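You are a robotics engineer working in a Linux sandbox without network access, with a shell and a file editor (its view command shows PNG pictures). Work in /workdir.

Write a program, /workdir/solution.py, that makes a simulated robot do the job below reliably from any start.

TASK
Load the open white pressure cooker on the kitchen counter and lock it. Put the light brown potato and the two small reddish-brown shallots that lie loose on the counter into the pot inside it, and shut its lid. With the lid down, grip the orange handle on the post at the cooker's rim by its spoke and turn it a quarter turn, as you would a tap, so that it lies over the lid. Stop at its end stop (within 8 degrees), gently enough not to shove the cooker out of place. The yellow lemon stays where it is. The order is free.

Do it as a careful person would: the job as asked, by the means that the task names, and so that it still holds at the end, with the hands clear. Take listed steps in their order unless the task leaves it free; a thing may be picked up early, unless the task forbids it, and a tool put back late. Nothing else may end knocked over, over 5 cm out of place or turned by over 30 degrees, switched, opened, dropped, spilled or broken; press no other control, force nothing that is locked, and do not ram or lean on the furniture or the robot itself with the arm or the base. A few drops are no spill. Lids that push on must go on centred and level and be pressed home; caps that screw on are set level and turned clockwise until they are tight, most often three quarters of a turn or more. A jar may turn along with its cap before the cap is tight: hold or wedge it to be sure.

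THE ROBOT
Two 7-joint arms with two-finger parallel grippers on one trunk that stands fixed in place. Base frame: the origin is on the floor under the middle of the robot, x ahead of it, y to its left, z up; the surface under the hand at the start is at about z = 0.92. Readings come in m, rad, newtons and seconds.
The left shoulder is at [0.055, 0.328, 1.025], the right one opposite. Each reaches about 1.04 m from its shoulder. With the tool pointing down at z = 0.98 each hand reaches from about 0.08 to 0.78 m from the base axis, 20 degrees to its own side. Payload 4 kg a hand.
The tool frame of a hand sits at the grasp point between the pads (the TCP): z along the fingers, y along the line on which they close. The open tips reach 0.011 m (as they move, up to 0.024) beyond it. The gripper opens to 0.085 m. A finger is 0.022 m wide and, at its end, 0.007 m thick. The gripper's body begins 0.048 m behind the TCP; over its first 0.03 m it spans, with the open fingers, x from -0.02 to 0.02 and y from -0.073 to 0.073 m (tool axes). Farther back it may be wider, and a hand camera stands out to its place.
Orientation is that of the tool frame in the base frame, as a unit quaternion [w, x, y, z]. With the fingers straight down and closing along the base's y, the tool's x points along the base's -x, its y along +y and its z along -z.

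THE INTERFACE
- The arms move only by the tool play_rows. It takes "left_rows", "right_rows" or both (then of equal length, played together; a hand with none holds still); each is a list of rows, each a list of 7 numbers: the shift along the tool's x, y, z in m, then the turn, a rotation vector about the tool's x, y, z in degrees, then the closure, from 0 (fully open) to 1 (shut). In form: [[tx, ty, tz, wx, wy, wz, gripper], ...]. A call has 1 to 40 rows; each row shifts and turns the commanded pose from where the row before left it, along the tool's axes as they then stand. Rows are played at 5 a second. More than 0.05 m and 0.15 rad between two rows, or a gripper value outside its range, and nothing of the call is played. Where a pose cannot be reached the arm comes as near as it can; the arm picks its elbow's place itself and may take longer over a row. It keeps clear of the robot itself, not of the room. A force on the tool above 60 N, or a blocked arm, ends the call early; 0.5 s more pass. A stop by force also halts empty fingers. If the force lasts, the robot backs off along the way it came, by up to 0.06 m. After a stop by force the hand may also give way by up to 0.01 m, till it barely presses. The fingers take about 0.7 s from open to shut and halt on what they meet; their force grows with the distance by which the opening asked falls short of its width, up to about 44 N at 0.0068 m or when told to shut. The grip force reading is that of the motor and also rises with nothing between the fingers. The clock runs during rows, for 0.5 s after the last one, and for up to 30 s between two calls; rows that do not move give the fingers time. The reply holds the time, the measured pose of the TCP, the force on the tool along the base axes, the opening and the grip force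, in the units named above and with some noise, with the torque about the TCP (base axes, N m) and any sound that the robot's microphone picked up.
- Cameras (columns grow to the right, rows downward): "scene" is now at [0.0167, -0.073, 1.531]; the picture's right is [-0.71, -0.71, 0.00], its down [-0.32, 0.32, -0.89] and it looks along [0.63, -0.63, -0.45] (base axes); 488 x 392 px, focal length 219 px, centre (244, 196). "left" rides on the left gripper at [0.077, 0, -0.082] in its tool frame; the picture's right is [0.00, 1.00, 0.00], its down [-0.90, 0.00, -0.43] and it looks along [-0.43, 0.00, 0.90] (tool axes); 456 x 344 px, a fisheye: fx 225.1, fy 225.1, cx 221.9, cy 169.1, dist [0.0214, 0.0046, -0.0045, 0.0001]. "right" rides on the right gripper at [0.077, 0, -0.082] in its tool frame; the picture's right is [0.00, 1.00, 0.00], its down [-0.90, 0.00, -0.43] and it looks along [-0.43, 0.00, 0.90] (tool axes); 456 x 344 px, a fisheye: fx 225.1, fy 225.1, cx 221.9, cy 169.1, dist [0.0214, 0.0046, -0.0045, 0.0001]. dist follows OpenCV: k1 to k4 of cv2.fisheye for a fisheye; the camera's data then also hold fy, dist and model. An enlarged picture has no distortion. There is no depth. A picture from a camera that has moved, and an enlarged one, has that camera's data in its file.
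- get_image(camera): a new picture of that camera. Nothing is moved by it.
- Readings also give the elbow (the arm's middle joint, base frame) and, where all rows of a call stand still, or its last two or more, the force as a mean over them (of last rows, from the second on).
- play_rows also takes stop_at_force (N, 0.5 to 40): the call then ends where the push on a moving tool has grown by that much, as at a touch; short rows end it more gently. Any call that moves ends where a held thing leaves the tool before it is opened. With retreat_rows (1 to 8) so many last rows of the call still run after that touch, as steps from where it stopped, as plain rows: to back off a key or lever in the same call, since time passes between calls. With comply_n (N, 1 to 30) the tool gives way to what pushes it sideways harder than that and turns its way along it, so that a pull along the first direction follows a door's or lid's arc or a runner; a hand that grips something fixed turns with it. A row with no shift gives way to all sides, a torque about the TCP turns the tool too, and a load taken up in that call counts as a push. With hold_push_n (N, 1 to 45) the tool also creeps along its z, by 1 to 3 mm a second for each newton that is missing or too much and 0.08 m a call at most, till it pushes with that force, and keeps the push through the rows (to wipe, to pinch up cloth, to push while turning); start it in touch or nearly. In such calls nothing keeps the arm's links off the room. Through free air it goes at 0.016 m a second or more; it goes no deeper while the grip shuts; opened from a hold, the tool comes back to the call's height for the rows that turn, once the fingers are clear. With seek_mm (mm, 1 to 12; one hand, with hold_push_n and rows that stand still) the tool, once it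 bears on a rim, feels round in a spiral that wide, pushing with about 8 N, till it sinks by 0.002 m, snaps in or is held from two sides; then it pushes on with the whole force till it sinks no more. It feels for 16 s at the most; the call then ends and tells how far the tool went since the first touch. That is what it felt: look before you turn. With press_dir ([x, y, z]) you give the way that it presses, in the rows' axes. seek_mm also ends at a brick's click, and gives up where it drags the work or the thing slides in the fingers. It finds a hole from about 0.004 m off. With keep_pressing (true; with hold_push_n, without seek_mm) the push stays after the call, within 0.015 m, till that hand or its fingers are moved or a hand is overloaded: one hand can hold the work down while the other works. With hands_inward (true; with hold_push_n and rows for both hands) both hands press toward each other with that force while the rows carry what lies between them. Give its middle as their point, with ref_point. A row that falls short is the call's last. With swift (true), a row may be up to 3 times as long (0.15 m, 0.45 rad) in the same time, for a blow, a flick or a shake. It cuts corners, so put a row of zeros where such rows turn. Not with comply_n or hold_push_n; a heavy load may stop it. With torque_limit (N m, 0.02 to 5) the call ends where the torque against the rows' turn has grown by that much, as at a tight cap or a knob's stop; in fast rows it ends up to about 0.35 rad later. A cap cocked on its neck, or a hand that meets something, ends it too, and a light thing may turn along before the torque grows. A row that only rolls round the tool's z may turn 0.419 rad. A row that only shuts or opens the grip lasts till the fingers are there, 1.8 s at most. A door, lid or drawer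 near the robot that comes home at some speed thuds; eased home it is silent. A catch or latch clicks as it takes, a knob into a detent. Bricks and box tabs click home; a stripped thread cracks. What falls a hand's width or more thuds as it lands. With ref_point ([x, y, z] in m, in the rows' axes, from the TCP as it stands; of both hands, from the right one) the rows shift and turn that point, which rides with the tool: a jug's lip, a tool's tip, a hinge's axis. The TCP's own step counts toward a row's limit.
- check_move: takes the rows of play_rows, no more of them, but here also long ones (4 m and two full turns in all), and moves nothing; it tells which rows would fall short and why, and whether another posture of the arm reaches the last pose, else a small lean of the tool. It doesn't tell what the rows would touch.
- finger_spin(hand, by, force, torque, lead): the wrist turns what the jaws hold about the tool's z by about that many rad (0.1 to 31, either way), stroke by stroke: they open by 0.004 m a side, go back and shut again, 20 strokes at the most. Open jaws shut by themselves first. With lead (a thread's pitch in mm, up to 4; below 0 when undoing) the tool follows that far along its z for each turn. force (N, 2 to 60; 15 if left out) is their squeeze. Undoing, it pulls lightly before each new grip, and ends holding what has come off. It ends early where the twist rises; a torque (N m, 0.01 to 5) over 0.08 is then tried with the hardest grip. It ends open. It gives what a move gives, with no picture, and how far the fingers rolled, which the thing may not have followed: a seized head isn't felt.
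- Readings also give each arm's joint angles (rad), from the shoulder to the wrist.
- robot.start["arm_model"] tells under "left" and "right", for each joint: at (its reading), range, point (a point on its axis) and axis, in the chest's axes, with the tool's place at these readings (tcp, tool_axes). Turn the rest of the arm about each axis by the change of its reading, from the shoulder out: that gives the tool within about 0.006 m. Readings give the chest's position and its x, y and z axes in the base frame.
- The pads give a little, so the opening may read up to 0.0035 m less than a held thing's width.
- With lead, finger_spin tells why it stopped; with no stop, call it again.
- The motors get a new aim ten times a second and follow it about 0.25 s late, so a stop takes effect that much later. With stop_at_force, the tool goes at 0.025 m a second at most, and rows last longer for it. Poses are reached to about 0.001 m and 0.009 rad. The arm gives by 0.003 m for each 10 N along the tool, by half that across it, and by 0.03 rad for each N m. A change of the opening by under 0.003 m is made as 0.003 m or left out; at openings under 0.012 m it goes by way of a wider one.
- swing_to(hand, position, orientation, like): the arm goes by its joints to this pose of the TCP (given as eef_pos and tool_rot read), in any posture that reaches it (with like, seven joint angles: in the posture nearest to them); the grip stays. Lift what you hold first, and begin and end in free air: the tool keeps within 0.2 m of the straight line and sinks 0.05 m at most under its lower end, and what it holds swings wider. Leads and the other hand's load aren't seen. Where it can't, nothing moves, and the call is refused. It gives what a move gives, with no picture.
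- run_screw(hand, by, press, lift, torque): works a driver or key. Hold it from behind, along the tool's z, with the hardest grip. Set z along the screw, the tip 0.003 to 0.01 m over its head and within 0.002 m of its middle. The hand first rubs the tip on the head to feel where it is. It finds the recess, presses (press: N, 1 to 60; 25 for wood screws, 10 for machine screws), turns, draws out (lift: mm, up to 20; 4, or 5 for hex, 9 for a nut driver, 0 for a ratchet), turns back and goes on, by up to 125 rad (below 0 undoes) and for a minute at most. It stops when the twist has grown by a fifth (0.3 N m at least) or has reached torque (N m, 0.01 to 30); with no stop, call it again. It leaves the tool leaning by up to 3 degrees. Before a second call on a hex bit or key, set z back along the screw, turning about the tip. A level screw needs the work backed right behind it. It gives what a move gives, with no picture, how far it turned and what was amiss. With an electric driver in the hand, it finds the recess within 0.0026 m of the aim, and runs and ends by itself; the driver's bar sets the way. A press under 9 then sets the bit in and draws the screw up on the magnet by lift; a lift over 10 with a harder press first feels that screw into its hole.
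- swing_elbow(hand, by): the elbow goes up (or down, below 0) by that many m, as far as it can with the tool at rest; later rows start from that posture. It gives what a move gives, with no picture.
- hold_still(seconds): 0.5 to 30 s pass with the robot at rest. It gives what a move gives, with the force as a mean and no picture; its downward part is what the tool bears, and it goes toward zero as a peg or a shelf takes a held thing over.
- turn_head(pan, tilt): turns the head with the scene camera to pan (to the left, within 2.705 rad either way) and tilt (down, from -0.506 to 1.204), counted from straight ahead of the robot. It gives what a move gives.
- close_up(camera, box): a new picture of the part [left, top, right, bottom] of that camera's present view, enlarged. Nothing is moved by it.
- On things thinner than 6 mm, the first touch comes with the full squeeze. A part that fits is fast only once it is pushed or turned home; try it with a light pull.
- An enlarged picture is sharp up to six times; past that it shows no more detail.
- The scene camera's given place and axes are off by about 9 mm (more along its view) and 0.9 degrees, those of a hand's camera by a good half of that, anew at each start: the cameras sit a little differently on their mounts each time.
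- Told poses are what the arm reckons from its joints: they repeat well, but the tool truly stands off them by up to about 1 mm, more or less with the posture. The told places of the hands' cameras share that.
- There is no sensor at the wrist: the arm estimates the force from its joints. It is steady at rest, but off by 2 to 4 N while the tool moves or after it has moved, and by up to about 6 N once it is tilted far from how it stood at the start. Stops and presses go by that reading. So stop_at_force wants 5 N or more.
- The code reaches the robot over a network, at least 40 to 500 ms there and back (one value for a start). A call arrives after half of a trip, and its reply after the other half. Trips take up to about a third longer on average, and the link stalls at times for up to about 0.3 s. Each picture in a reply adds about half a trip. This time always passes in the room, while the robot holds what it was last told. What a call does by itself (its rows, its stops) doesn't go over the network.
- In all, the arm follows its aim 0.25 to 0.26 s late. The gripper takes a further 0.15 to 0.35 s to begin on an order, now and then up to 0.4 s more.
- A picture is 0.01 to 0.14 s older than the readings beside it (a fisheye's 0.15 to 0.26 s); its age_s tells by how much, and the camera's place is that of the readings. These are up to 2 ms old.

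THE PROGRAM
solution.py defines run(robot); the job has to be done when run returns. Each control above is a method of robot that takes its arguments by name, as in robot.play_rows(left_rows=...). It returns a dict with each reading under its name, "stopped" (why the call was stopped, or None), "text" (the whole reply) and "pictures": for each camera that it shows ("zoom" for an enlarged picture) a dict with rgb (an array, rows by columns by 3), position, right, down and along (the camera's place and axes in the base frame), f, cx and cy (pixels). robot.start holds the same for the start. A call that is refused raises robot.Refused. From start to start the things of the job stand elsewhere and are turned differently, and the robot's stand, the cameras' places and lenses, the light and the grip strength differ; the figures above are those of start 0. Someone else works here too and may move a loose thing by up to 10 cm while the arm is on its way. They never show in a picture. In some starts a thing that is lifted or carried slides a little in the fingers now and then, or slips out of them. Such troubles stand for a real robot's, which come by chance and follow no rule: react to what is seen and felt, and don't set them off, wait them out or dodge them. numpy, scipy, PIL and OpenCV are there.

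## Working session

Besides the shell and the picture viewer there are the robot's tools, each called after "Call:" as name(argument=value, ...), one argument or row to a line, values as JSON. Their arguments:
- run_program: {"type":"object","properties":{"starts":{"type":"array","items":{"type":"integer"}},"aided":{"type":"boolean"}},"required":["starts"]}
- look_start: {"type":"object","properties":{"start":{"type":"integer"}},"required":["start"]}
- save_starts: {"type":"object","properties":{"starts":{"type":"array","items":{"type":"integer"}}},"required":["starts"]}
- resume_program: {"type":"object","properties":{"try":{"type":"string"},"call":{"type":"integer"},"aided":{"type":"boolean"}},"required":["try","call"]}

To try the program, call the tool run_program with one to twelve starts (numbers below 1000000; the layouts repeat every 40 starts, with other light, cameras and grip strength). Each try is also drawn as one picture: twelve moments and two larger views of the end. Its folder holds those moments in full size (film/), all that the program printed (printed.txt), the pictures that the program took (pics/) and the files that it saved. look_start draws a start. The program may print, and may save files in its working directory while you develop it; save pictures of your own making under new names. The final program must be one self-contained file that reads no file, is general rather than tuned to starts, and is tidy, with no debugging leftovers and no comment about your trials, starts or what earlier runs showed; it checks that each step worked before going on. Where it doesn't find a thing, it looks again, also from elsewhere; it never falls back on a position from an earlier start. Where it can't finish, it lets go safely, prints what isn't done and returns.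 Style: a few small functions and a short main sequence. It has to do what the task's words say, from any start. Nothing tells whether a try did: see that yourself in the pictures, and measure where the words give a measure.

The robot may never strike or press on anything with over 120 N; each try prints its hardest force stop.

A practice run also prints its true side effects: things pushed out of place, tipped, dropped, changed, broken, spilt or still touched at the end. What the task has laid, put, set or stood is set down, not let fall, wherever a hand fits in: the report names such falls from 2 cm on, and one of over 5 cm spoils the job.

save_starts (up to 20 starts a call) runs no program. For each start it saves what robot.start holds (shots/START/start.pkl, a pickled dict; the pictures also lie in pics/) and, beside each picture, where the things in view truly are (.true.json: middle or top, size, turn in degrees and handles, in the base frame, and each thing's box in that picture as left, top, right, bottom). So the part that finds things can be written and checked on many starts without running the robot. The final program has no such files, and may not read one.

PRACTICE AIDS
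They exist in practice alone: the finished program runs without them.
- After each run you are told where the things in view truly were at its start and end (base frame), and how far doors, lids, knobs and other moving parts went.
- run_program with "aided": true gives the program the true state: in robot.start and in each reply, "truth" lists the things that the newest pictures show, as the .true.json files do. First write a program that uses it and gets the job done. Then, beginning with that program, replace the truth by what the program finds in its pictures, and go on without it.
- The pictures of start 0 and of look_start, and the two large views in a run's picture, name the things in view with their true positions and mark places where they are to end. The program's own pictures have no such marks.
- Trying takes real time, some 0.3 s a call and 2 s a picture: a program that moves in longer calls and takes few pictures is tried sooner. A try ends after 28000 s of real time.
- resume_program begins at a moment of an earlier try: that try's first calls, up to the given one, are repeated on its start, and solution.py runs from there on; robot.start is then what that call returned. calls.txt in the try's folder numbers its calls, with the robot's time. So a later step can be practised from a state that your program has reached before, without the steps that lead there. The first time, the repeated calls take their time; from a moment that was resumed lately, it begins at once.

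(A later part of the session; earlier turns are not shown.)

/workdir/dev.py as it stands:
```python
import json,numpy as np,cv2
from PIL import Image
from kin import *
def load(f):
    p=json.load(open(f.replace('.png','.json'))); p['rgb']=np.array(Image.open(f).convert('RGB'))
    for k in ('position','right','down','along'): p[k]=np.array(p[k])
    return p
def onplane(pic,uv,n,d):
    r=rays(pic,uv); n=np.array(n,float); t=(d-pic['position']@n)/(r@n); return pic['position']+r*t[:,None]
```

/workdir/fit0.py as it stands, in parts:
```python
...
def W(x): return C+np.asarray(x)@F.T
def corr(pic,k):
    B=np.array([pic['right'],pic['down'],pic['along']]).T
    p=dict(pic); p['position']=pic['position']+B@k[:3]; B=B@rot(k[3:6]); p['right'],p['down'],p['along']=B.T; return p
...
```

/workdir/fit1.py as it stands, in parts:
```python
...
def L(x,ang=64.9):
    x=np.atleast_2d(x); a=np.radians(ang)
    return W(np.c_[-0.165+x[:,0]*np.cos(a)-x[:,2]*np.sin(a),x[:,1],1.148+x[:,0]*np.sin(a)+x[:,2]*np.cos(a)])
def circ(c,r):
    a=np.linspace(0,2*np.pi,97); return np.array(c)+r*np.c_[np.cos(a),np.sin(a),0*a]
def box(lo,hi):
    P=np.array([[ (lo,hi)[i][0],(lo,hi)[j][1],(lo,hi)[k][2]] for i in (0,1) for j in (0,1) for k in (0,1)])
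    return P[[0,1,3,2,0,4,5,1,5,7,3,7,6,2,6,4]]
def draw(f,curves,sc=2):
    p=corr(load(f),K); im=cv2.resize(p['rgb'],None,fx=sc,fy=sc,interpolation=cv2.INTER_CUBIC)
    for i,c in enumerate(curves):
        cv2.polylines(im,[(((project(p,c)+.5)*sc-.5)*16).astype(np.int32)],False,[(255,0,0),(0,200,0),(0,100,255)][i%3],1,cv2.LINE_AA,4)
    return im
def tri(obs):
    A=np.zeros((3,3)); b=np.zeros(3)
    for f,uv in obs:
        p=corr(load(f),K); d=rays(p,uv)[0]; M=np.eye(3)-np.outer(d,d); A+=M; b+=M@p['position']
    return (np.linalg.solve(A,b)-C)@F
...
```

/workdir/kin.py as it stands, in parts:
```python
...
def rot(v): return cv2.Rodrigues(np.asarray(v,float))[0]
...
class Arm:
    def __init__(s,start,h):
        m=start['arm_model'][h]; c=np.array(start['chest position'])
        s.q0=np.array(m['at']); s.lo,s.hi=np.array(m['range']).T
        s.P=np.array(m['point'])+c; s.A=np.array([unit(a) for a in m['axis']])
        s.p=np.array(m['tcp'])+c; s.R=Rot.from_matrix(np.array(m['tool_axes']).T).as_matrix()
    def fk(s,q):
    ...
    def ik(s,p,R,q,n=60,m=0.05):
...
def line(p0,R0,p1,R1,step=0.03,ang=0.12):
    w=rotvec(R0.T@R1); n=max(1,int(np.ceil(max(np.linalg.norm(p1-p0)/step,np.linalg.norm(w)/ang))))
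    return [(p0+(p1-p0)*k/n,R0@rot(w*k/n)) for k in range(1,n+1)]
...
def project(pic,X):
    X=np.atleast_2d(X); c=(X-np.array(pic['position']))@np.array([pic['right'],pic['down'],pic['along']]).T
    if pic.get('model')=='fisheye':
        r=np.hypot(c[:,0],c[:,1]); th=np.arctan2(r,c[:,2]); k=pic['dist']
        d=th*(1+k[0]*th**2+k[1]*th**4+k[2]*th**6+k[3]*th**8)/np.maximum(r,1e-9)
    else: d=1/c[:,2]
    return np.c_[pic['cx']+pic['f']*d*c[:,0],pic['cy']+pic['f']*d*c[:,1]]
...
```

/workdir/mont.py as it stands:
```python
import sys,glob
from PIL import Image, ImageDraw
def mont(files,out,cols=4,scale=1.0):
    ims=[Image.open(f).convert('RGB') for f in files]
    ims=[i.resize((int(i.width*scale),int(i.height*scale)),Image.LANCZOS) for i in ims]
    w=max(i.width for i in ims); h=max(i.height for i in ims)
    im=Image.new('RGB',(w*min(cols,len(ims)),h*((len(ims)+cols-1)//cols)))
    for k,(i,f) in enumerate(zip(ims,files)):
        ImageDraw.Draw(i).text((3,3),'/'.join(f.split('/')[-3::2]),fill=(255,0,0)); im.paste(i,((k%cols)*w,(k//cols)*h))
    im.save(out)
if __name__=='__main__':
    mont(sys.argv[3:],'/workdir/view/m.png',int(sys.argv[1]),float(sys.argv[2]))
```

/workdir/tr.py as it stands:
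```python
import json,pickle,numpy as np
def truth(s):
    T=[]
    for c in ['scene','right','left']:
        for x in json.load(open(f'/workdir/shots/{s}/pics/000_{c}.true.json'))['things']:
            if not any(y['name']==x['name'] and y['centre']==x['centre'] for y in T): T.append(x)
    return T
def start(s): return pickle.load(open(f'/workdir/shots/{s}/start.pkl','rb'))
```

View /workdir/view/m.png

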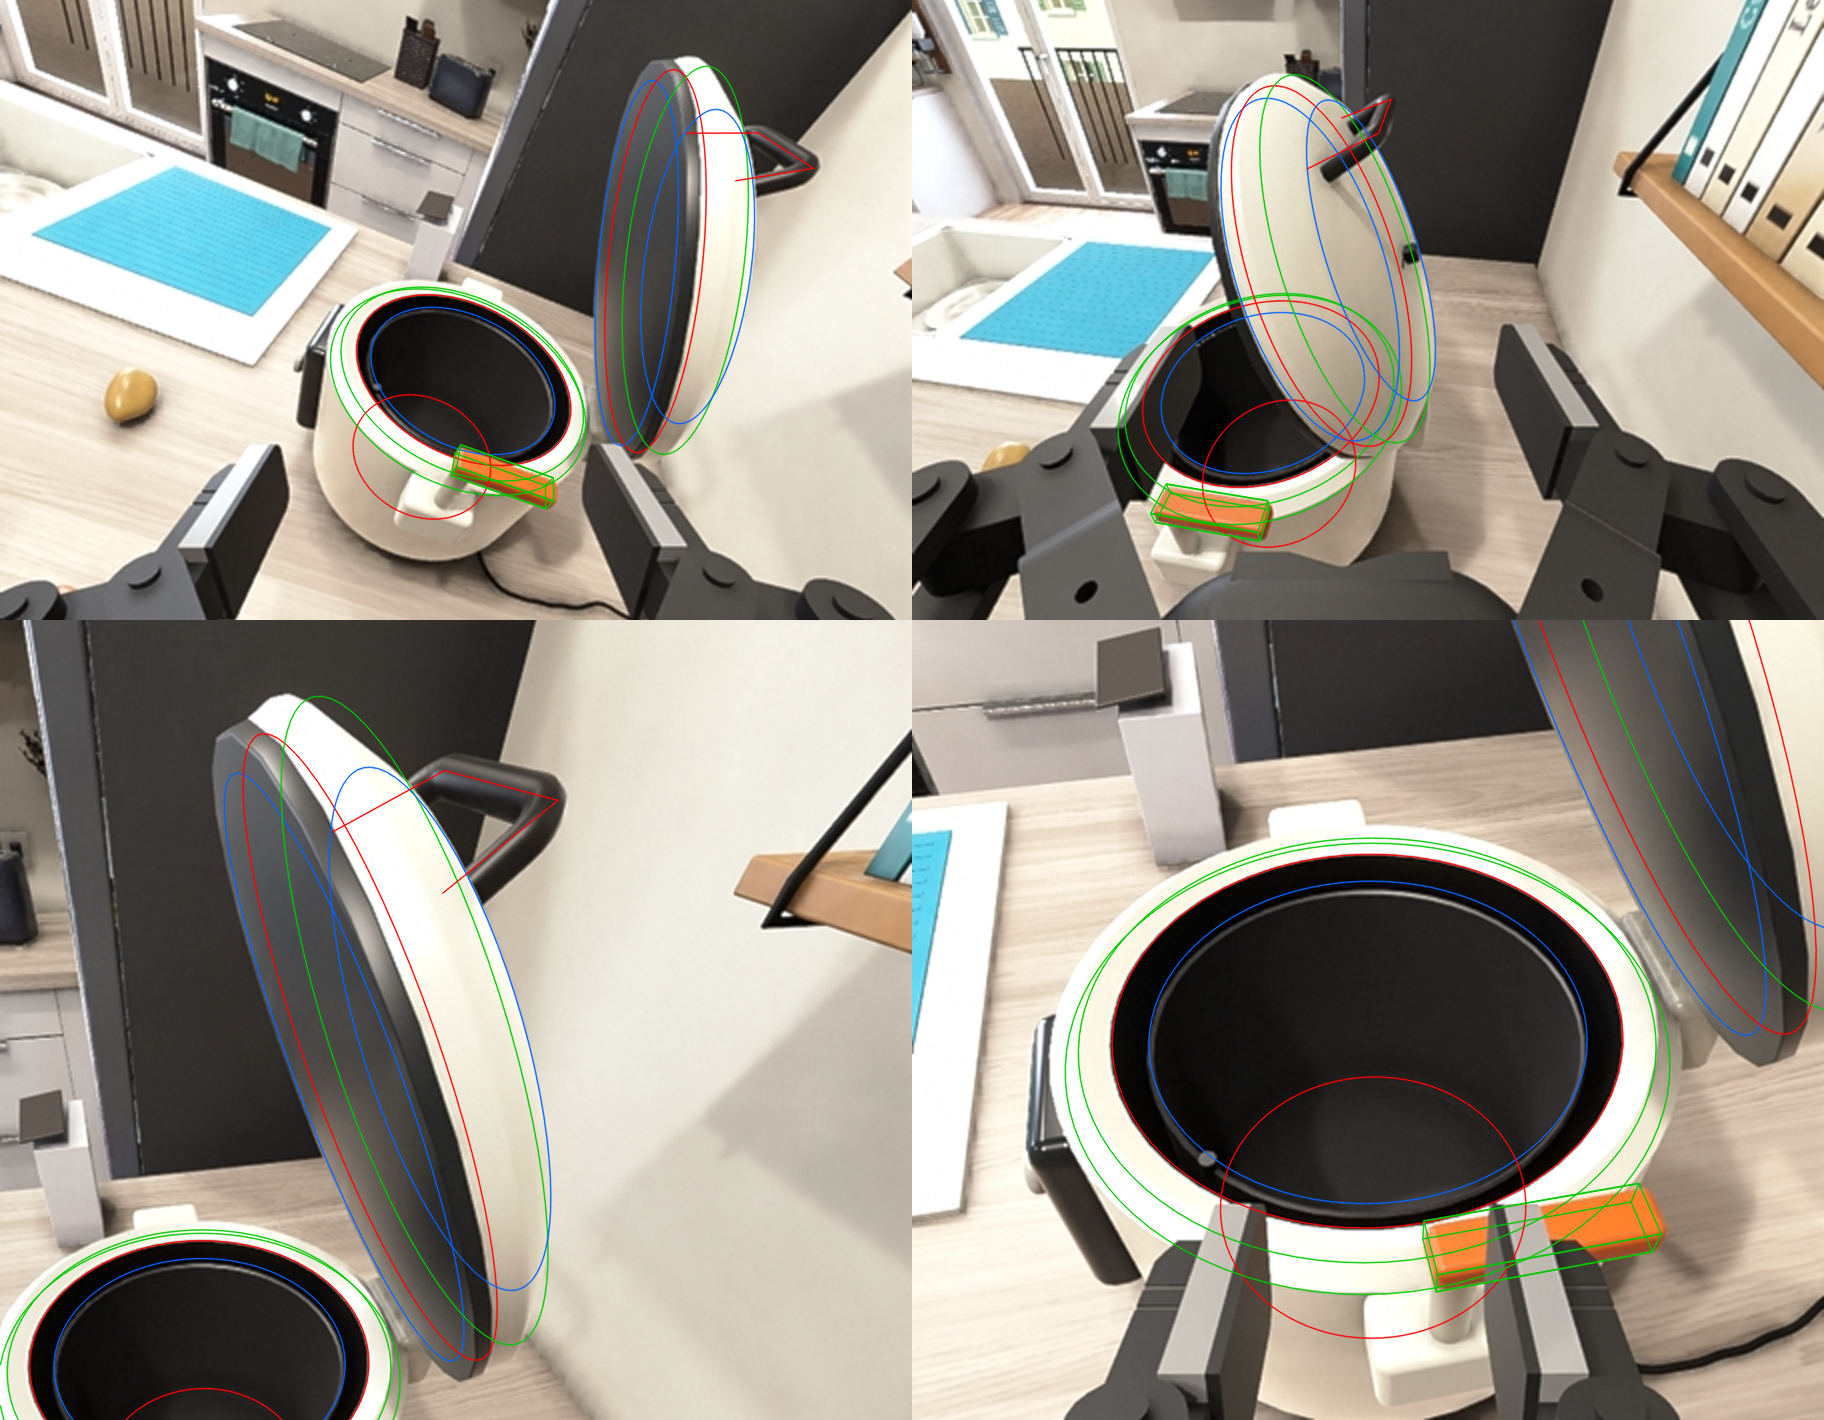

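```bash
cd /workdir; cat > fit2.py <<'E'
from fit1 import *
A='runs/005_start0/pics/%s_zoom.png'; B='runs/007_start0/pics/%s_zoom.png'
print('shelf far front corner',tri([(B%'033',(367.5,135)),(A%'025',(351.5,183)),(A%'028',(341,75)),(A%'032',(295,62))]))
p=corr(load(A%'025'),K); print('wall corner',(onplane(p,(312.5,232.5),z,0.92)-C)@F)
p=corr(load(A%'032'),K); print('counter near corner',(onplane(p,(404,249),z,0.92)-C)@F)
p=load('shots/0/pics/000_scene.png')
print('counter edge',(onplane(p,[(410,312),(5,313),(90,222),(25,224)],z,0.92)-C)@F)
print('shelf',(onplane(p,[(338,130),(430,164),(477,161)],z,1.40)-C)@F)
print('shoulder',(np.array([0.055,-0.328,1.025])-C)@F,'elbow',(np.array([0.193,-0.574,1.34])-C)@F)
print('valve',tri([(A%'025',((1411-912)/2,(254+200)/2))]*1+[(A%'025',((1411-912)/2+.01,(254+200)/2))]) if 0 else '')
# spoke silhouette fit
fs=[A%'021',A%'025',A%'028',A%'032',B%'059',B%'061',B%'053','runs/004_start0/pics/008_zoom.png']
data=[]
for f in fs:
    p=corr(load(f),K); im=p['rgb'].astype(float); m=((im[...,0]-im[...,2])>0.55*im[...,0])&(im[...,0]>70)&(im[...,1]<0.68*im[...,0])
    n,lab,st,ce=cv2.connectedComponentsWithStats(m.astype(np.uint8)); c=project(p,W([-0.025,0.172,1.193]))[0]
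    i=1+np.argmin(np.linalg.norm(ce[1:]-c,axis=1)+1000*(st[1:,4]<50)); yy,xx=np.nonzero(lab==i); data.append((p,np.c_[xx,yy]))
D=np.array([[np.cos(a),np.sin(a)] for a in np.linspace(0,2*np.pi,24,endpoint=False)])
def res(x):
    r=[]
    for p,e in data:
        sc=p['f']/np.linalg.norm(W(x[:3])-p['position'])
        P=project(p,W(box(x[:3]-x[3:6]+x[6],x[:3]+x[3:6]-x[6]))); r.append(((P@D.T).max(0)+x[6]*sc-(e@D.T).max(0)-0.4))
    return np.concatenate(r)
s=least_squares(res,[-0.028,0.172,1.193,0.038,0.01,0.006,0.002],loss='soft_l1',x_scale=0.01); print(s.x.round(4),np.median(abs(s.fun)))
cur=[L(circ((0.165,0,-0.012),0.157)),L(circ((0.165,0,0.0),0.16)),L(circ((0.165,0,0.012),0.16)),L(circ((0.165,0,0.027),0.14)),L(circ((0.165,0,0.038),0.1)),L(circ((0.165,0,0.044),0.05)),
      L([[0.265,-0.043,0.036],[0.265,-0.043,0.0775],[0.265,0.043,0.0775],[0.265,0.043,0.036]]),W(circ((0,0,1.122),0.108)),W(circ((0,0,1.122),0.16))]
ims=[draw(f,cur,3) for f in [A%'021',A%'025',B%'033']]
Image.fromarray(np.hstack([ims[0][150:1000,800:1300],ims[1][350:1200,400:900],ims[2][80:930,300:900]])).save('view/m.png')
E
python3 fit2.py
```

```text
shelf far front corner [-0.29981834 -0.03701831  1.37871405]
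wall corner [[-0.45683949 -0.59831902  0.92      ]]
counter near corner [[-0.49222736  0.3972323   0.92      ]]
counter edge [[-0.44412044  0.40288817  0.92      ]
 [ 0.77931094  0.40390801  0.92      ]
 [ 0.83351318 -0.09101268  0.92      ]
 [ 1.14497062 -0.07368011  0.92      ]]
shelf [[-0.25733554  0.08197523  1.4       ]
 [-0.29218126  0.44133329  1.4       ]
 [-0.39854198  0.42298618  1.4       ]]
shoulder [-0.09376236  0.62918361  1.025     ] elbow [-0.17012989  0.35765461  1.34      ]
valve 
[-0.0291  0.1717  1.1915  0.0391  0.01    0.0072  0.0029] 0.4812002025783215
```

View /workdir/view/m.png

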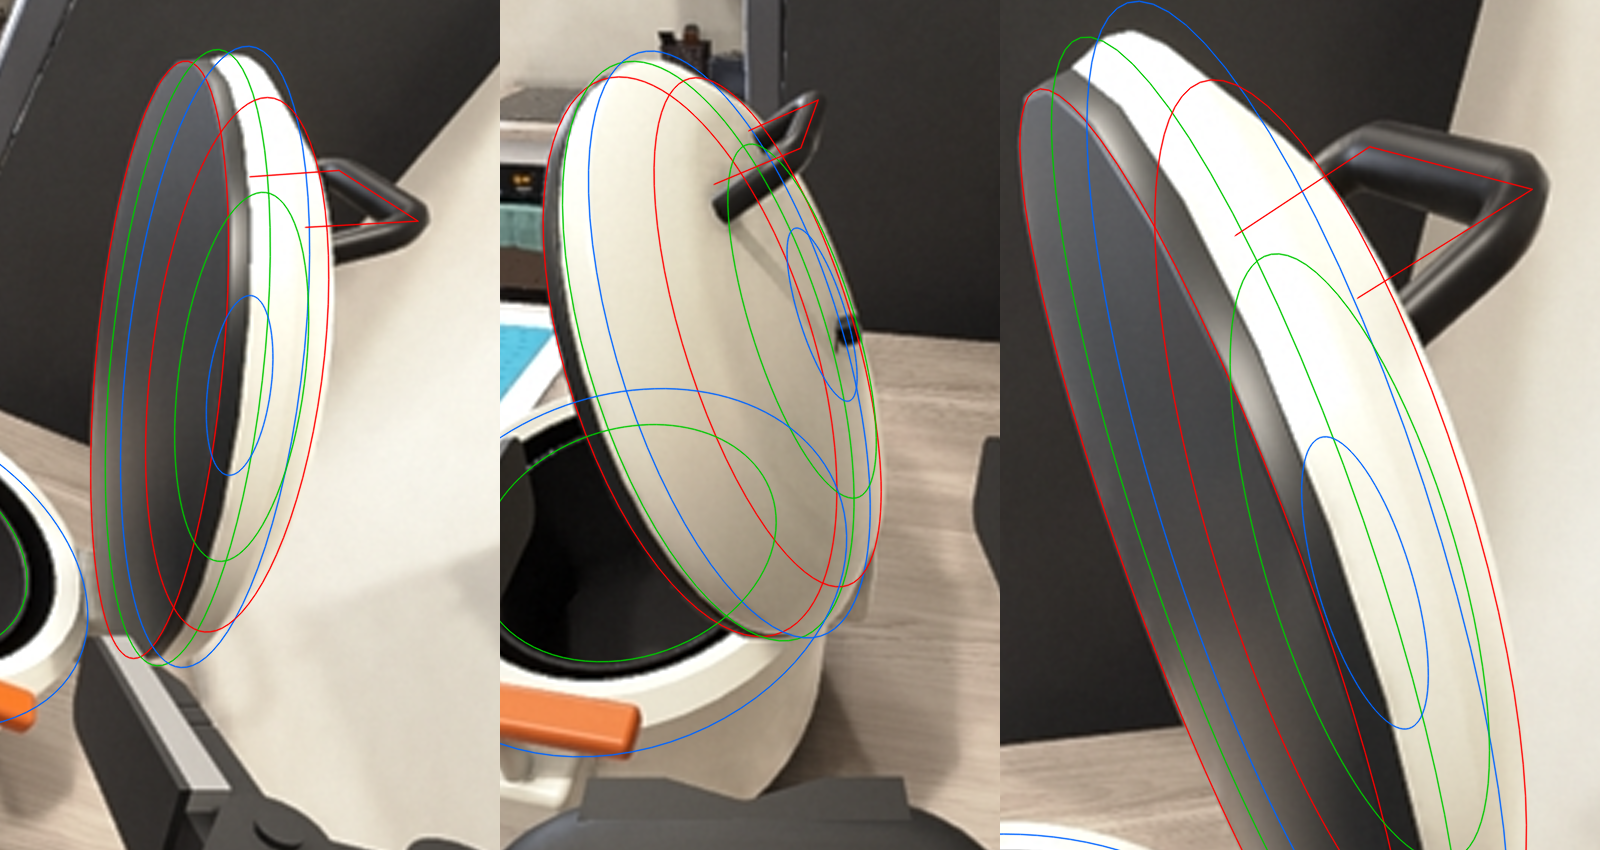

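```bash
cd /workdir
mkdir -p src; cat > src/a_model.py <<'E'
"""Load the pressure cooker with the potato and the shallots, shut its lid and lock it.

The right arm does the work and its hand camera does the seeing. Postures and routes are
optimised against a simple distance model of the hand, the arm, the cooker and the counter.
"""
from dataclasses import dataclass

import cv2
import numpy as np
from scipy.ndimage import map_coordinates
from scipy.optimize import least_squares
from scipy.spatial.transform import Rotation

X, Y, Z = np.eye(3)
COUNTER_Z = 0.92
FULL_OPENING = 0.085
CAMERA_PLACE = np.array([0.077, 0.0, -0.082])
CAMERA_AIM = np.array([-0.21, 0.0, 0.978])  # line of sight that passes above the fingers

# The cooker in its own frame: origin on the counter under the pot, x to the control panel,
# y to the lock. The lid's frame has its origin on the hinge and matches it when shut.
MOUTH_RADIUS, MOUTH_HEIGHT = 0.126, 0.214
POT_RADIUS, POT_FLOOR = 0.104, 0.04
HINGE = np.array([-0.165, 0.0, 0.228])
LID_MIDDLE, LID_RADIUS = np.array([0.165, 0.0, 0.0]), 0.157
LID_BAR, BAR_WIDTH = np.array([0.265, 0.0, 0.0775]), 0.017
POST = np.array([0.0, 0.172, 0.272])
SPOKE_MIDDLE, SPOKE_HALF = np.array([-0.029, 0.0, 0.0]), np.array([0.039, 0.010, 0.0072])


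class Trouble(Exception):
    """A step could not be done."""


# ---------------------------------------------------------------- geometry

def norm(v):
    return np.sqrt(np.einsum("...i,...i->...", v, v))


def unit(v):
    return v / norm(v)[..., None]


def turn(axis, angle):
    """Rotation matrices about a unit axis, one for each angle."""
    cross = np.cross(np.eye(3), axis)
    angle = np.asarray(angle, float)[..., None, None]
    return np.eye(3) + np.sin(angle) * cross + (1 - np.cos(angle)) * (cross @ cross)


def box_distance(*offsets_and_halves):
    """Signed distance to a box, given (offset from its middle, half size) for each axis."""
    beyond = [np.abs(offset) - half for offset, half in offsets_and_halves]
    outside = np.sqrt(sum(np.maximum(b, 0) ** 2 for b in beyond))
    return outside + np.minimum(np.maximum.reduce(beyond), 0)


def shortfall(value, wanted):
    return np.maximum(wanted - value, 0)


@dataclass
class Thing:
    """A vegetable or fruit: an elongated round body."""
    kind: str
    middle: np.ndarray
    axis: np.ndarray
    length: float
    width: float

    def balls(self):
        reach = max(self.length - self.width, 0) / 2
        return self.middle + np.outer([-reach, 0, reach], self.axis), np.full(3, self.width / 2)

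    def distance(self, points):
        offset = points - self.middle
        reach = max(self.length - self.width, 0) / 2
        along = np.clip(offset @ self.axis, -reach, reach)
        return norm(offset - along[..., None] * self.axis) - self.width / 2


@dataclass
class Cooker:
    foot: np.ndarray
    yaw: float = 0.0
    lid: float = 0.0
    lock: float = 0.0

    @property
    def axes(self):
        return turn(Z, self.yaw)

    def point(self, local):
        return self.foot + np.asarray(local) @ self.axes.T

    def lid_frame(self, angle):
        return self.point(HINGE), self.axes @ turn(-Y, angle)

    def lock_frame(self, angle):
        return self.point(POST), self.axes @ turn(Z, angle)

    def body_distance(self, points):
        """Distance to the body with its pot, panel and lock, and to the wall and shelf behind."""
        x, y, z = np.moveaxis((points - self.foot) @ self.axes, -1, 0)
        radius = np.hypot(x, y)
        return np.minimum.reduce([
            box_distance((radius - (0.16 + POT_RADIUS) / 2, (0.16 - POT_RADIUS) / 2), (z, 0.207)),
            box_distance((radius - 0.142, 0.016), (z, MOUTH_HEIGHT)),
            box_distance((x - 0.17, 0.028), (y, 0.045), (z - 0.12, 0.07)),
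            box_distance((x, 0.025), (np.abs(y) - 0.168, 0.022), (z - 0.19, 0.025)),
            box_distance((x + 0.8, 0.5), (y, 0.45), (z - 0.92, 0.5)),
            x + 0.45])

    def lock_distance(self, points):
        post, axes = self.lock_frame(self.lock)
        x, y, z = np.moveaxis((points - post) @ axes - SPOKE_MIDDLE, -1, 0)
        return box_distance((x, SPOKE_HALF[0]), (y, SPOKE_HALF[1]), (z + 0.03, SPOKE_HALF[2] + 0.03))

    def lid_distance(self, points, angle, with_handle=True):
        hinge, axes = self.lid_frame(angle)
        x, y, z = np.moveaxis((points - hinge) @ axes, -1, 0)
        distance = box_distance((np.hypot(x - LID_MIDDLE[0], y), LID_RADIUS), (z - 0.013, 0.026))
        if with_handle:
            handle = box_distance((x - LID_BAR[0], 0.01), (y, 0.055), (z - 0.06, 0.028))
            distance = np.minimum(distance, handle)
        return distance

    def distance(self, points):
        return np.minimum.reduce([self.body_distance(points), self.lock_distance(points),
                                  self.lid_distance(points, self.lid)])


# ---------------------------------------------------------------- arm model and planning

def tip_reach(opening):
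    """How far the fingertips stand beyond the TCP."""
    return 0.024 - 0.013 * (opening / FULL_OPENING) ** 2.2


def hand_balls(opening):
    """Balls (tool frame) that cover the hand; the first four are the fingertips' corners."""
    half, tip = opening / 2, tip_reach(opening)
    paired = [(0.007, half + 0.004, tip - 0.004, 0.004), (-0.007, half + 0.004, tip - 0.004, 0.004),
              (0, half + 0.006, tip - 0.024, 0.011), (0, half + 0.018, tip - 0.054, 0.018),
              (0, 0.052, -0.08, 0.022), (0.058, 0.028, -0.153, 0.021)]
    single = [(0, 0, -0.08, 0.032), (0.082, 0, -0.1, 0.02), (-0.038, 0, -0.103, 0.022),
              (0, 0, -0.12, 0.04), (0, 0, -0.16, 0.04), (0, 0, -0.2, 0.042), (0, 0, -0.25, 0.046)]
    balls = np.array([(x, side * y, z, r) for x, y, z, r in paired for side in (1, -1)] + single)
    return balls[:, :3], balls[:, 3]


def minimise(terms, guesses, steps=40):
    """Levenberg-Marquardt on many guesses at once; returns them and their costs, best first."""
    shape, size = guesses.shape[1:], guesses[0].size
    values = guesses.reshape(-1, size).copy()

    def residuals(batch):
        parts = terms(batch.reshape(-1, *shape))
        return np.hstack([part.reshape(len(batch), -1) for part in parts])

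    errors, damping = residuals(values), np.ones(len(values))
    for step in range(steps):
        nudged = (values[:, None] + 1e-4 * np.eye(size)).reshape(-1, size)
        slopes = (residuals(nudged).reshape(len(values), size, -1) - errors[:, None]) / 1e-4
        normal = slopes @ slopes.transpose(0, 2, 1) + damping[:, None, None] * np.eye(size)
        change = np.linalg.solve(normal, slopes @ errors[..., None])[..., 0]
        trial = values - change / np.maximum(np.abs(change).max(1, keepdims=True) / 0.5, 1)
        trial_errors = residuals(trial)
        better = norm(trial_errors) < norm(errors)
        values[better], errors[better] = trial[better], trial_errors[better]
        damping *= np.where(better, 0.4, 5.0)
        keep = np.argsort(norm(errors))[:max(4, len(values) // 2) if step % 15 == 14 else None]
        values, errors, damping = values[keep], errors[keep], damping[keep]
    return values.reshape(-1, *shape), norm(errors) ** 2


class ArmModel:
    """Kinematics of the right arm, for arrays of postures."""

    def __init__(self, start):
        model, chest = start["arm_model"]["right"], np.array(start["chest position"])
        self.rest = np.array(model["at"])
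        self.low, self.high = np.array(model["range"]).T
        self.points, self.axes = np.array(model["point"]) + chest, unit(np.array(model["axis"]))
        self.tcp = np.array(model["tcp"]) + chest
        self.tool = Rotation.from_matrix(np.array(model["tool_axes"]).T).as_matrix()

    def forward(self, postures):
        """TCP, tool axes and the shoulder, elbow and wrist points."""
        axes, shift, joints = np.eye(3), np.zeros(3), []
        for i, point in enumerate(self.points):
            joints.append(axes @ point + shift)
            axes = axes @ turn(self.axes[i], postures[..., i] - self.rest[i])
            shift = joints[-1] - axes @ point
        return axes @ self.tcp + shift, axes @ self.tool, np.stack(joints[1::2], -2)

    def balls(self, postures, hand):
        """Centres and radii of the hand's balls followed by those of the arm."""
        tcp, axes, joints = self.forward(postures)
        mix = np.array([[.5, .5, 0], [.25, .75, 0], [0, 1, 0], [0, .75, .25], [0, .5, .5],
                        [0, .25, .75], [0, 0, 1]])
        centres = [tcp[..., None, :] + hand[0] @ np.swapaxes(axes, -1, -2), mix @ joints]
        return np.concatenate(centres, -2), np.r_[hand[1], .06, .06, .07, .06, .055, .055, .06]

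    def strain(self, postures):
        """Residuals that keep a posture off the joint limits, the trunk and a straight elbow."""
        joints = self.forward(postures)[2]
        room = np.minimum(postures - self.low, self.high - postures)
        return [2 * shortfall(room, 0.45), 30 * shortfall(room, 0.15),
                8 * shortfall(postures[..., 3], 0.45),
                40 * shortfall(norm(joints[..., 1:, :2]), 0.2),
                3 * shortfall(joints[..., 1, 2], 1.3)]
E
python3 - <<'E'
import sys; sys.path.insert(0,'/workdir/src'); sys.path.insert(0,'/workdir')
from a_model import *
from tr import *
import kin
s=start(0); a=ArmModel(s)
for q,p in [([2.613,-0.63,1.491,1.279,0.658,1.857,2.211],[0.4501,-0.1996,1.15]),([1.312,0.482,0.997,1.766,1.203,1.541,-2.005],[0.4696,-0.3837,1.2775])]:
    print(a.forward(np.array(q))[0]-p, a.forward(np.array(q))[2])
A=kin.Arm(s,'right'); q=A.q0; D=np.diag([-1.,1,-1])
for p,R in kin.line(A.p,A.R,np.array([0.45,-0.2,1.15]),D,0.01): q,ok=A.ik(p,R,q)
print(q.round(3))
for p,R in kin.line(p,R,p,kin.rot([0,0,-np.pi/2])@D,0.01,0.03): q,ok=A.ik(p,R,q)
print(q.round(3))
E
```

```text
[-3.79544287e-05  9.02840300e-05  9.12111862e-05] [[ 0.06272948 -0.3252794   1.0249    ]
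 [ 0.27525459 -0.4426077   1.36860924]
 [ 0.45107921 -0.19833219  1.45958738]]
[-6.17660276e-05 -6.07550948e-04  5.56013925e-04] [[ 0.06518095 -0.33129919  1.0249    ]
 [ 0.11910239 -0.13891755  1.39518753]
 [ 0.39802971 -0.08366535  1.2609941 ]]
[ 2.613 -0.662  1.436  1.285  0.693  1.878  2.175]
[ 2.634 -0.415  1.879  1.284  0.399  1.713  0.902]
```

```bash
cd /workdir; cat > src/b_plan.py <<'E'


def between(postures, steps):
    """The postures (..., n, 7) with further ones set evenly into each gap."""
    count = postures.shape[-2]
    places = np.linspace(0, count - 1, (count - 1) * steps + 1)
    return shortfall(np.abs(places[:, None] - np.arange(count)), 1) @ postures


def in_tool(point, tcp, axes):
    return np.einsum("...ij,...i->...j", axes, point - tcp)


def with_load(hand, load):
    """The hand's balls together with those of a held thing (given in the tool frame)."""
    if load is None:
        return hand
    centres, radii = load.balls()
    return np.vstack([hand[0], centres]), np.r_[hand[1], radii]


class Planner:
    """Finds postures and routes that are in reach and clear of what has been seen."""

    def __init__(self, start):
        self.arm = ArmModel(start)
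        self.random = np.random.default_rng(0)
        self.cooker = None
        self.things = []

    def gaps(self, postures, hand):
        """Free distance round each ball, to the cooker, the counter and what lies on it."""
        centres, radii = self.arm.balls(postures, hand)
        gaps = [centres[..., 2] - COUNTER_Z] + [thing.distance(centres) for thing in self.things]
        if self.cooker is not None:
            gaps.append(self.cooker.distance(centres))
        return np.minimum.reduce(gaps) - radii

    def solve(self, task, count, now, tries=32):
        """A run of postures that best meets the task's residuals, and its cost."""
        def terms(postures):
            tcp, axes, _ = self.arm.forward(postures)
            return [*task(postures, tcp, axes), *self.arm.strain(postures),
                    0.1 * (postures[:, 0] - now), 0.4 * np.diff(postures, axis=1)]

        guesses = now + self.random.normal(0, 1, (tries, 7)) * [.8, .6, 1.5, .5, 1.5, 1, 2]
        guesses[0] = now
        guesses = np.clip(guesses, self.arm.low + 0.3, self.arm.high - 0.3)
        postures, costs = minimise(terms, np.repeat(guesses[:, None], count, 1), 60)
        return postures[0], costs[0]

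    def route(self, now, goal, hand):
        """Corner postures of a free way from now to the goal."""
        ends = self.gaps(np.array([now, goal]), hand)
        wanted = np.minimum(ends.min(0), 0.06)

        def corners(vias):
            return np.concatenate([np.broadcast_to(now, vias[:, :1].shape), vias,
                                   np.broadcast_to(goal, vias[:, :1].shape)], 1)

        def terms(vias):
            path = between(corners(vias), 6)
            return [60 * shortfall(self.gaps(path, hand), wanted), *self.arm.strain(vias),
                    3 * np.diff(self.arm.forward(path)[0], axis=1), 0.3 * np.diff(path, axis=1)]

        def is_free(postures, share):
            path = between(postures, 24)
            trunk = norm(self.arm.balls(path, hand)[0][..., :2]).min()
            return (self.gaps(path, hand) > share * wanted - 0.002).all() and trunk > 0.16

        if is_free(np.array([now, goal]), 0.9):
            return np.array([now, goal])
        straight = between(np.array([now, goal]), 3)[1:3]
        for spread in (0.3, 0.8):
            guesses = straight + self.random.normal(0, spread, (8, 2, 7))
            for way in corners(minimise(terms, guesses, 30)[0]):
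                if is_free(way, 0.55):
                    return way
        raise Trouble("no free way for the arm")

    def view(self, now, eye, target, side=None):
        """A posture with the camera near eye that looks at target; side sets the tool's y."""
        def task(postures, tcp, axes):
            camera = tcp + axes @ CAMERA_PLACE
            return [12 * (camera - eye), 10 * (axes @ CAMERA_AIM - unit(target - camera)),
                    0 * tcp if side is None else 0.7 * (axes[..., 1] - side),
                    60 * shortfall(self.gaps(postures, hand_balls(FULL_OPENING)), 0.06)]

        return self.solve(task, 1, now)[0][0]

    def grasp(self, now, thing, opening):
        """Hovering and gripping postures for a thing, with the jaws across its length."""
        hand = hand_balls(opening)
        tips = np.vstack([hand[0][:4], hand_balls(thing.width)[0][:4]])
        others = [other for other in self.things if other is not thing]

        def task(postures, tcp, axes):
            centres, radii = self.arm.balls(between(postures, 2), hand)
            tip_heights = tcp[:, 1, 2:] + axes[:, 1, 2] @ tips.T - 0.004 - COUNTER_Z
            jaw = axes[:, 1, :, 1]
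            return [(in_tool(thing.middle, tcp[:, 1], axes[:, 1]) - 0.003 * Z) * [200, 400, 70],
                    3 * jaw @ thing.axis, 4 * jaw @ Z, 0.6 * (axes[:, 1, :, 2] + Z),
                    60 * (tcp[:, 1] - tcp[:, 0] - 0.11 * axes[:, 1, :, 2]),
                    10 * np.diff(axes, axis=1), 800 * shortfall(tip_heights, 0.003),
                    150 * shortfall(centres[..., 6:, 2] - radii[6:] - COUNTER_Z, 0.015),
                    100 * shortfall(self.cooker.distance(centres) - radii, 0.025),
                    *[100 * shortfall(other.distance(centres) - radii, 0.008) for other in others]]

        return self.solve(task, 2, now)

    def stow(self, now, load, contents):
        """Postures from above the rim down to a free place on the pot's floor."""
        hand = with_load(hand_balls(load.width + 0.02), load)
        foot = self.cooker.foot

        def task(postures, tcp, axes):
            centres, radii = self.arm.balls(between(postures, 2), hand)
            middle = tcp + axes @ load.middle - foot
            return [100 * (middle[:, -1, 2] - POT_FLOOR - load.width / 2),
                    30 * (middle[:, 0, 2] - MOUTH_HEIGHT - 0.07),
                    30 * (middle[:, 1, 2] - MOUTH_HEIGHT + 0.01),
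                    30 * (middle[:, 2, 2] - POT_FLOOR - 0.08),
                    100 * shortfall(-norm(middle[:, 1:, :2]), -0.07),
                    1.5 * axes[:, -1, 2, 1], 0.7 * axes[:, -1, 2] @ load.axis,
                    4 * np.diff(tcp, axis=1), 6 * np.diff(tcp[:, 2:, :2], axis=1),
                    60 * shortfall(self.cooker.distance(centres) - radii, 0.022),
                    *[60 * shortfall(thing.distance(centres[:, -2:]) - radii, 0.008)
                      for thing in contents]]

        return self.solve(task, 4, now, tries=16)

    def lid_sweep(self, now):
        """Postures that reach for the bar of the lid's handle and carry it down.

        The first stands back from the bar, the last stands back from it with the lid shut.
        """
        angles = self.cooker.lid * np.array([1, 1, 0.5, 0, 0])
        hinge, frames = self.cooker.lid_frame(angles)
        depth = np.array([0.08, 0.006, 0.006, 0.006, 0.08])[:, None] * Z
        hand = hand_balls(0.045)

        def task(postures, tcp, axes):
            centres, radii = self.arm.balls(postures, hand)
            grip = np.swapaxes(frames, -1, -2) @ axes
            lid_gaps = np.stack([self.cooker.lid_distance(centres[:, i], angle, False)
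                                 for i, angle in enumerate(angles)], 1)
            room = np.minimum(self.cooker.body_distance(centres), self.cooker.lock_distance(centres))
            return [200 * (in_tool(hinge + frames @ LID_BAR, tcp, axes) - depth),
                    15 * grip[..., 1, 1], 6 * np.diff(grip, axis=1),
                    0.5 * (grip[..., 2] + Z), 6 * shortfall(-np.abs(grip[..., 1, 2]), -0.8),
                    100 * shortfall(lid_gaps - radii, 0.01), 60 * shortfall(room - radii, 0.04)]

        return self.solve(task, 5, now, tries=16)

    def lock_sweep(self, now):
        """Postures that come down on the spoke, turn it a quarter and leave it."""
        angles = np.array([self.cooker.lock] * 2 + [np.pi / 4, np.pi / 2, np.pi / 2])
        post, frames = self.cooker.lock_frame(angles)
        depth = np.array([0.08, 0.019, 0.019, 0.019, 0.07])[:, None] * Z
        hand = hand_balls(0.045)

        def task(postures, tcp, axes):
            centres, radii = self.arm.balls(postures, hand)
            grip = np.swapaxes(frames, -1, -2) @ axes
            gaps = np.minimum(self.cooker.body_distance(centres),
                              self.cooker.lid_distance(centres, 0.0)) - radii
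            return [200 * (in_tool(post + frames @ SPOKE_HOLD, tcp, axes) - depth),
                    15 * grip[..., 0, 1], 4 * grip[..., 2, 1], 2 * (grip[..., 2] + Z),
                    3 * np.diff(grip, axis=1), 60 * shortfall(gaps[..., 6:], 0.02)]

        return self.solve(task, 5, now, tries=16)
E
sed -i 's/^SPOKE_MIDDLE, SPOKE_HALF = .*/&\nSPOKE_HOLD = np.array([-0.036, 0.0, 0.0])/' src/a_model.py
cat > t_plan.py <<'E'
import sys,time
exec(open('src/a_model.py').read()+open('src/b_plan.py').read())
from tr import *
np.set_printoptions(precision=2,suppress=True,linewidth=200)
def setup(s):
    st=start(s); T=truth(s); P=Planner(st)
    pot=[x for x in T if x['name']=='cooker pot'][0]
    P.cooker=Cooker(np.array([*pot['centre'][:2],0.92]),np.pi/4,np.radians(64.9))
    for x in T:
        if x['name'] in('potato','shallot'):
            y=np.radians(x['yaw']); P.things.append(Thing(x['name'],np.array(x['centre']),np.array([np.cos(y),np.sin(y),0]),x['size'][0],x['size'][1]))
    P.things.append(Thing('lemon',P.cooker.foot+[0.12,0.483,0.024],unit(np.array([-.5,.85,0])),0.072,0.05))
    return P,np.array(st['right_joint angles'])
HOME=np.array([0.6,0.6,2.3,1.3,0,1.3,0])
if __name__=='__main__':
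  for s in map(int,sys.argv[2:]):
    P,now=setup(s); now=HOME
    if sys.argv[1]=='g':
        for t in P.things[:3]:
            t0=time.time(); Q,c=P.grasp(now,t,min(t.width+0.03,0.085)); tcp,ax,j=P.arm.forward(Q[1])
            ce,ra=P.arm.balls(between(Q,2),hand_balls(t.width+.03))
            yd,ro,ti=np.degrees([np.arcsin(ax[:,1]@t.axis),np.arcsin(ax[2,1]),np.arccos(-ax[2,2])])
            g=(P.cooker.distance(ce)-ra).min(); g2=min((o.distance(ce)-ra).min() for o in P.things if o is not t)
            if c>1.2 or abs(yd)>10 or abs(ro)>8: print(s,t.kind,'R%.2f'%norm(t.middle-j[0]),'c%.1f yaw%.0f roll%.0f tilt%.0f'%(c,yd,ro,ti),in_tool(t.middle,tcp,ax)*1000,'gap %.3f %.3f'%(g,g2),Q[1],'%.1fs'%(time.time()-t0))
E
export OMP_NUM_THREADS=1 OPENBLAS_NUM_THREADS=1; (python3 t_plan.py g $(seq 0 19) > /tmp/a.txt & python3 t_plan.py g $(seq 20 39) > /tmp/b.txt; wait); cat /tmp/a.txt /tmp/b.txt
```

```text
2 potato R0.88 c3.8 yaw-33 roll-8 tilt61 [-0.21 -0.08  5.29] gap 0.132 0.025 [ 0.3   1.29  0.36  0.44  0.71  1.   -1.56] 2.1s
3 shallot R0.82 c1.9 yaw13 roll-0 tilt36 [-1.07 -0.19 14.14] gap 0.025 0.002 [-0.27  1.12 -0.3   0.53 -0.23  1.12  0.96] 2.2s
4 potato R0.84 c3.2 yaw28 roll11 tilt49 [0.56 0.06 8.44] gap 0.219 0.034 [0.39 1.21 0.43 0.44 0.38 1.13 1.67] 2.3s
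13 shallot R0.65 c3.1 yaw-26 roll0 tilt10 [ 2.28  0.2  12.98] gap 0.283 0.002 [ 0.63  0.8   0.71  1.13 -0.55  1.21  0.3 ] 1.3s
19 potato R0.85 c1.8 yaw-18 roll10 tilt41 [-0.34  0.06  7.7 ] gap 0.024 0.093 [-0.11  1.18  0.51  0.44 -1.1   1.21  1.37] 1.5s
22 potato R0.84 c1.9 yaw-13 roll11 tilt29 [-0.48  0.1   9.03] gap 0.023 0.054 [-0.01  1.32  1.84  0.43 -2.03  1.51  1.04] 2.2s
24 potato R0.83 c1.5 yaw-15 roll9 tilt38 [-0.33  0.05  7.34] gap 0.025 0.095 [-0.14  1.16  0.53  0.44 -1.07  1.29  1.41] 2.2s
29 potato R0.93 c2.0 yaw-20 roll7 tilt52 [-0.23  0.06  5.77] gap 0.024 0.127 [-0.1   1.24  0.4   0.44 -1.11  0.86  1.16] 1.7s
31 shallot R0.69 c8.9 yaw-48 roll-8 tilt64 [-0.92 -0.12 21.68] gap 0.017 0.033 [ 0.73  1.12  1.21  1.73 -0.06  0.15 -1.31] 1.8s
32 potato R0.90 c1.2 yaw-13 roll5 tilt51 [-0.04  0.05  4.57] gap 0.025 0.086 [-0.01  1.23  0.32  0.45 -1.09  0.98  1.26] 1.9s
33 potato R0.78 c1.7 yaw-7 roll-15 tilt20 [-0.17 -0.02  9.5 ] gap 0.065 0.114 [ 0.21  1.1   0.73  0.47 -0.48  1.37 -1.37] 2.2s
35 shallot R0.77 c1.8 yaw14 roll-3 tilt40 [-1.27 -0.01 15.51] gap 0.359 0.018 [ 0.66  1.15  0.66  0.54  0.07  1.32 -1.38] 1.4s
37 shallot R0.70 c6.4 yaw-27 roll-8 tilt64 [-0.17 -0.01 22.87] gap 0.015 0.081 [ 0.74  1.15  1.26  1.73  2.61 -0.14  2.29] 1.7s
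```

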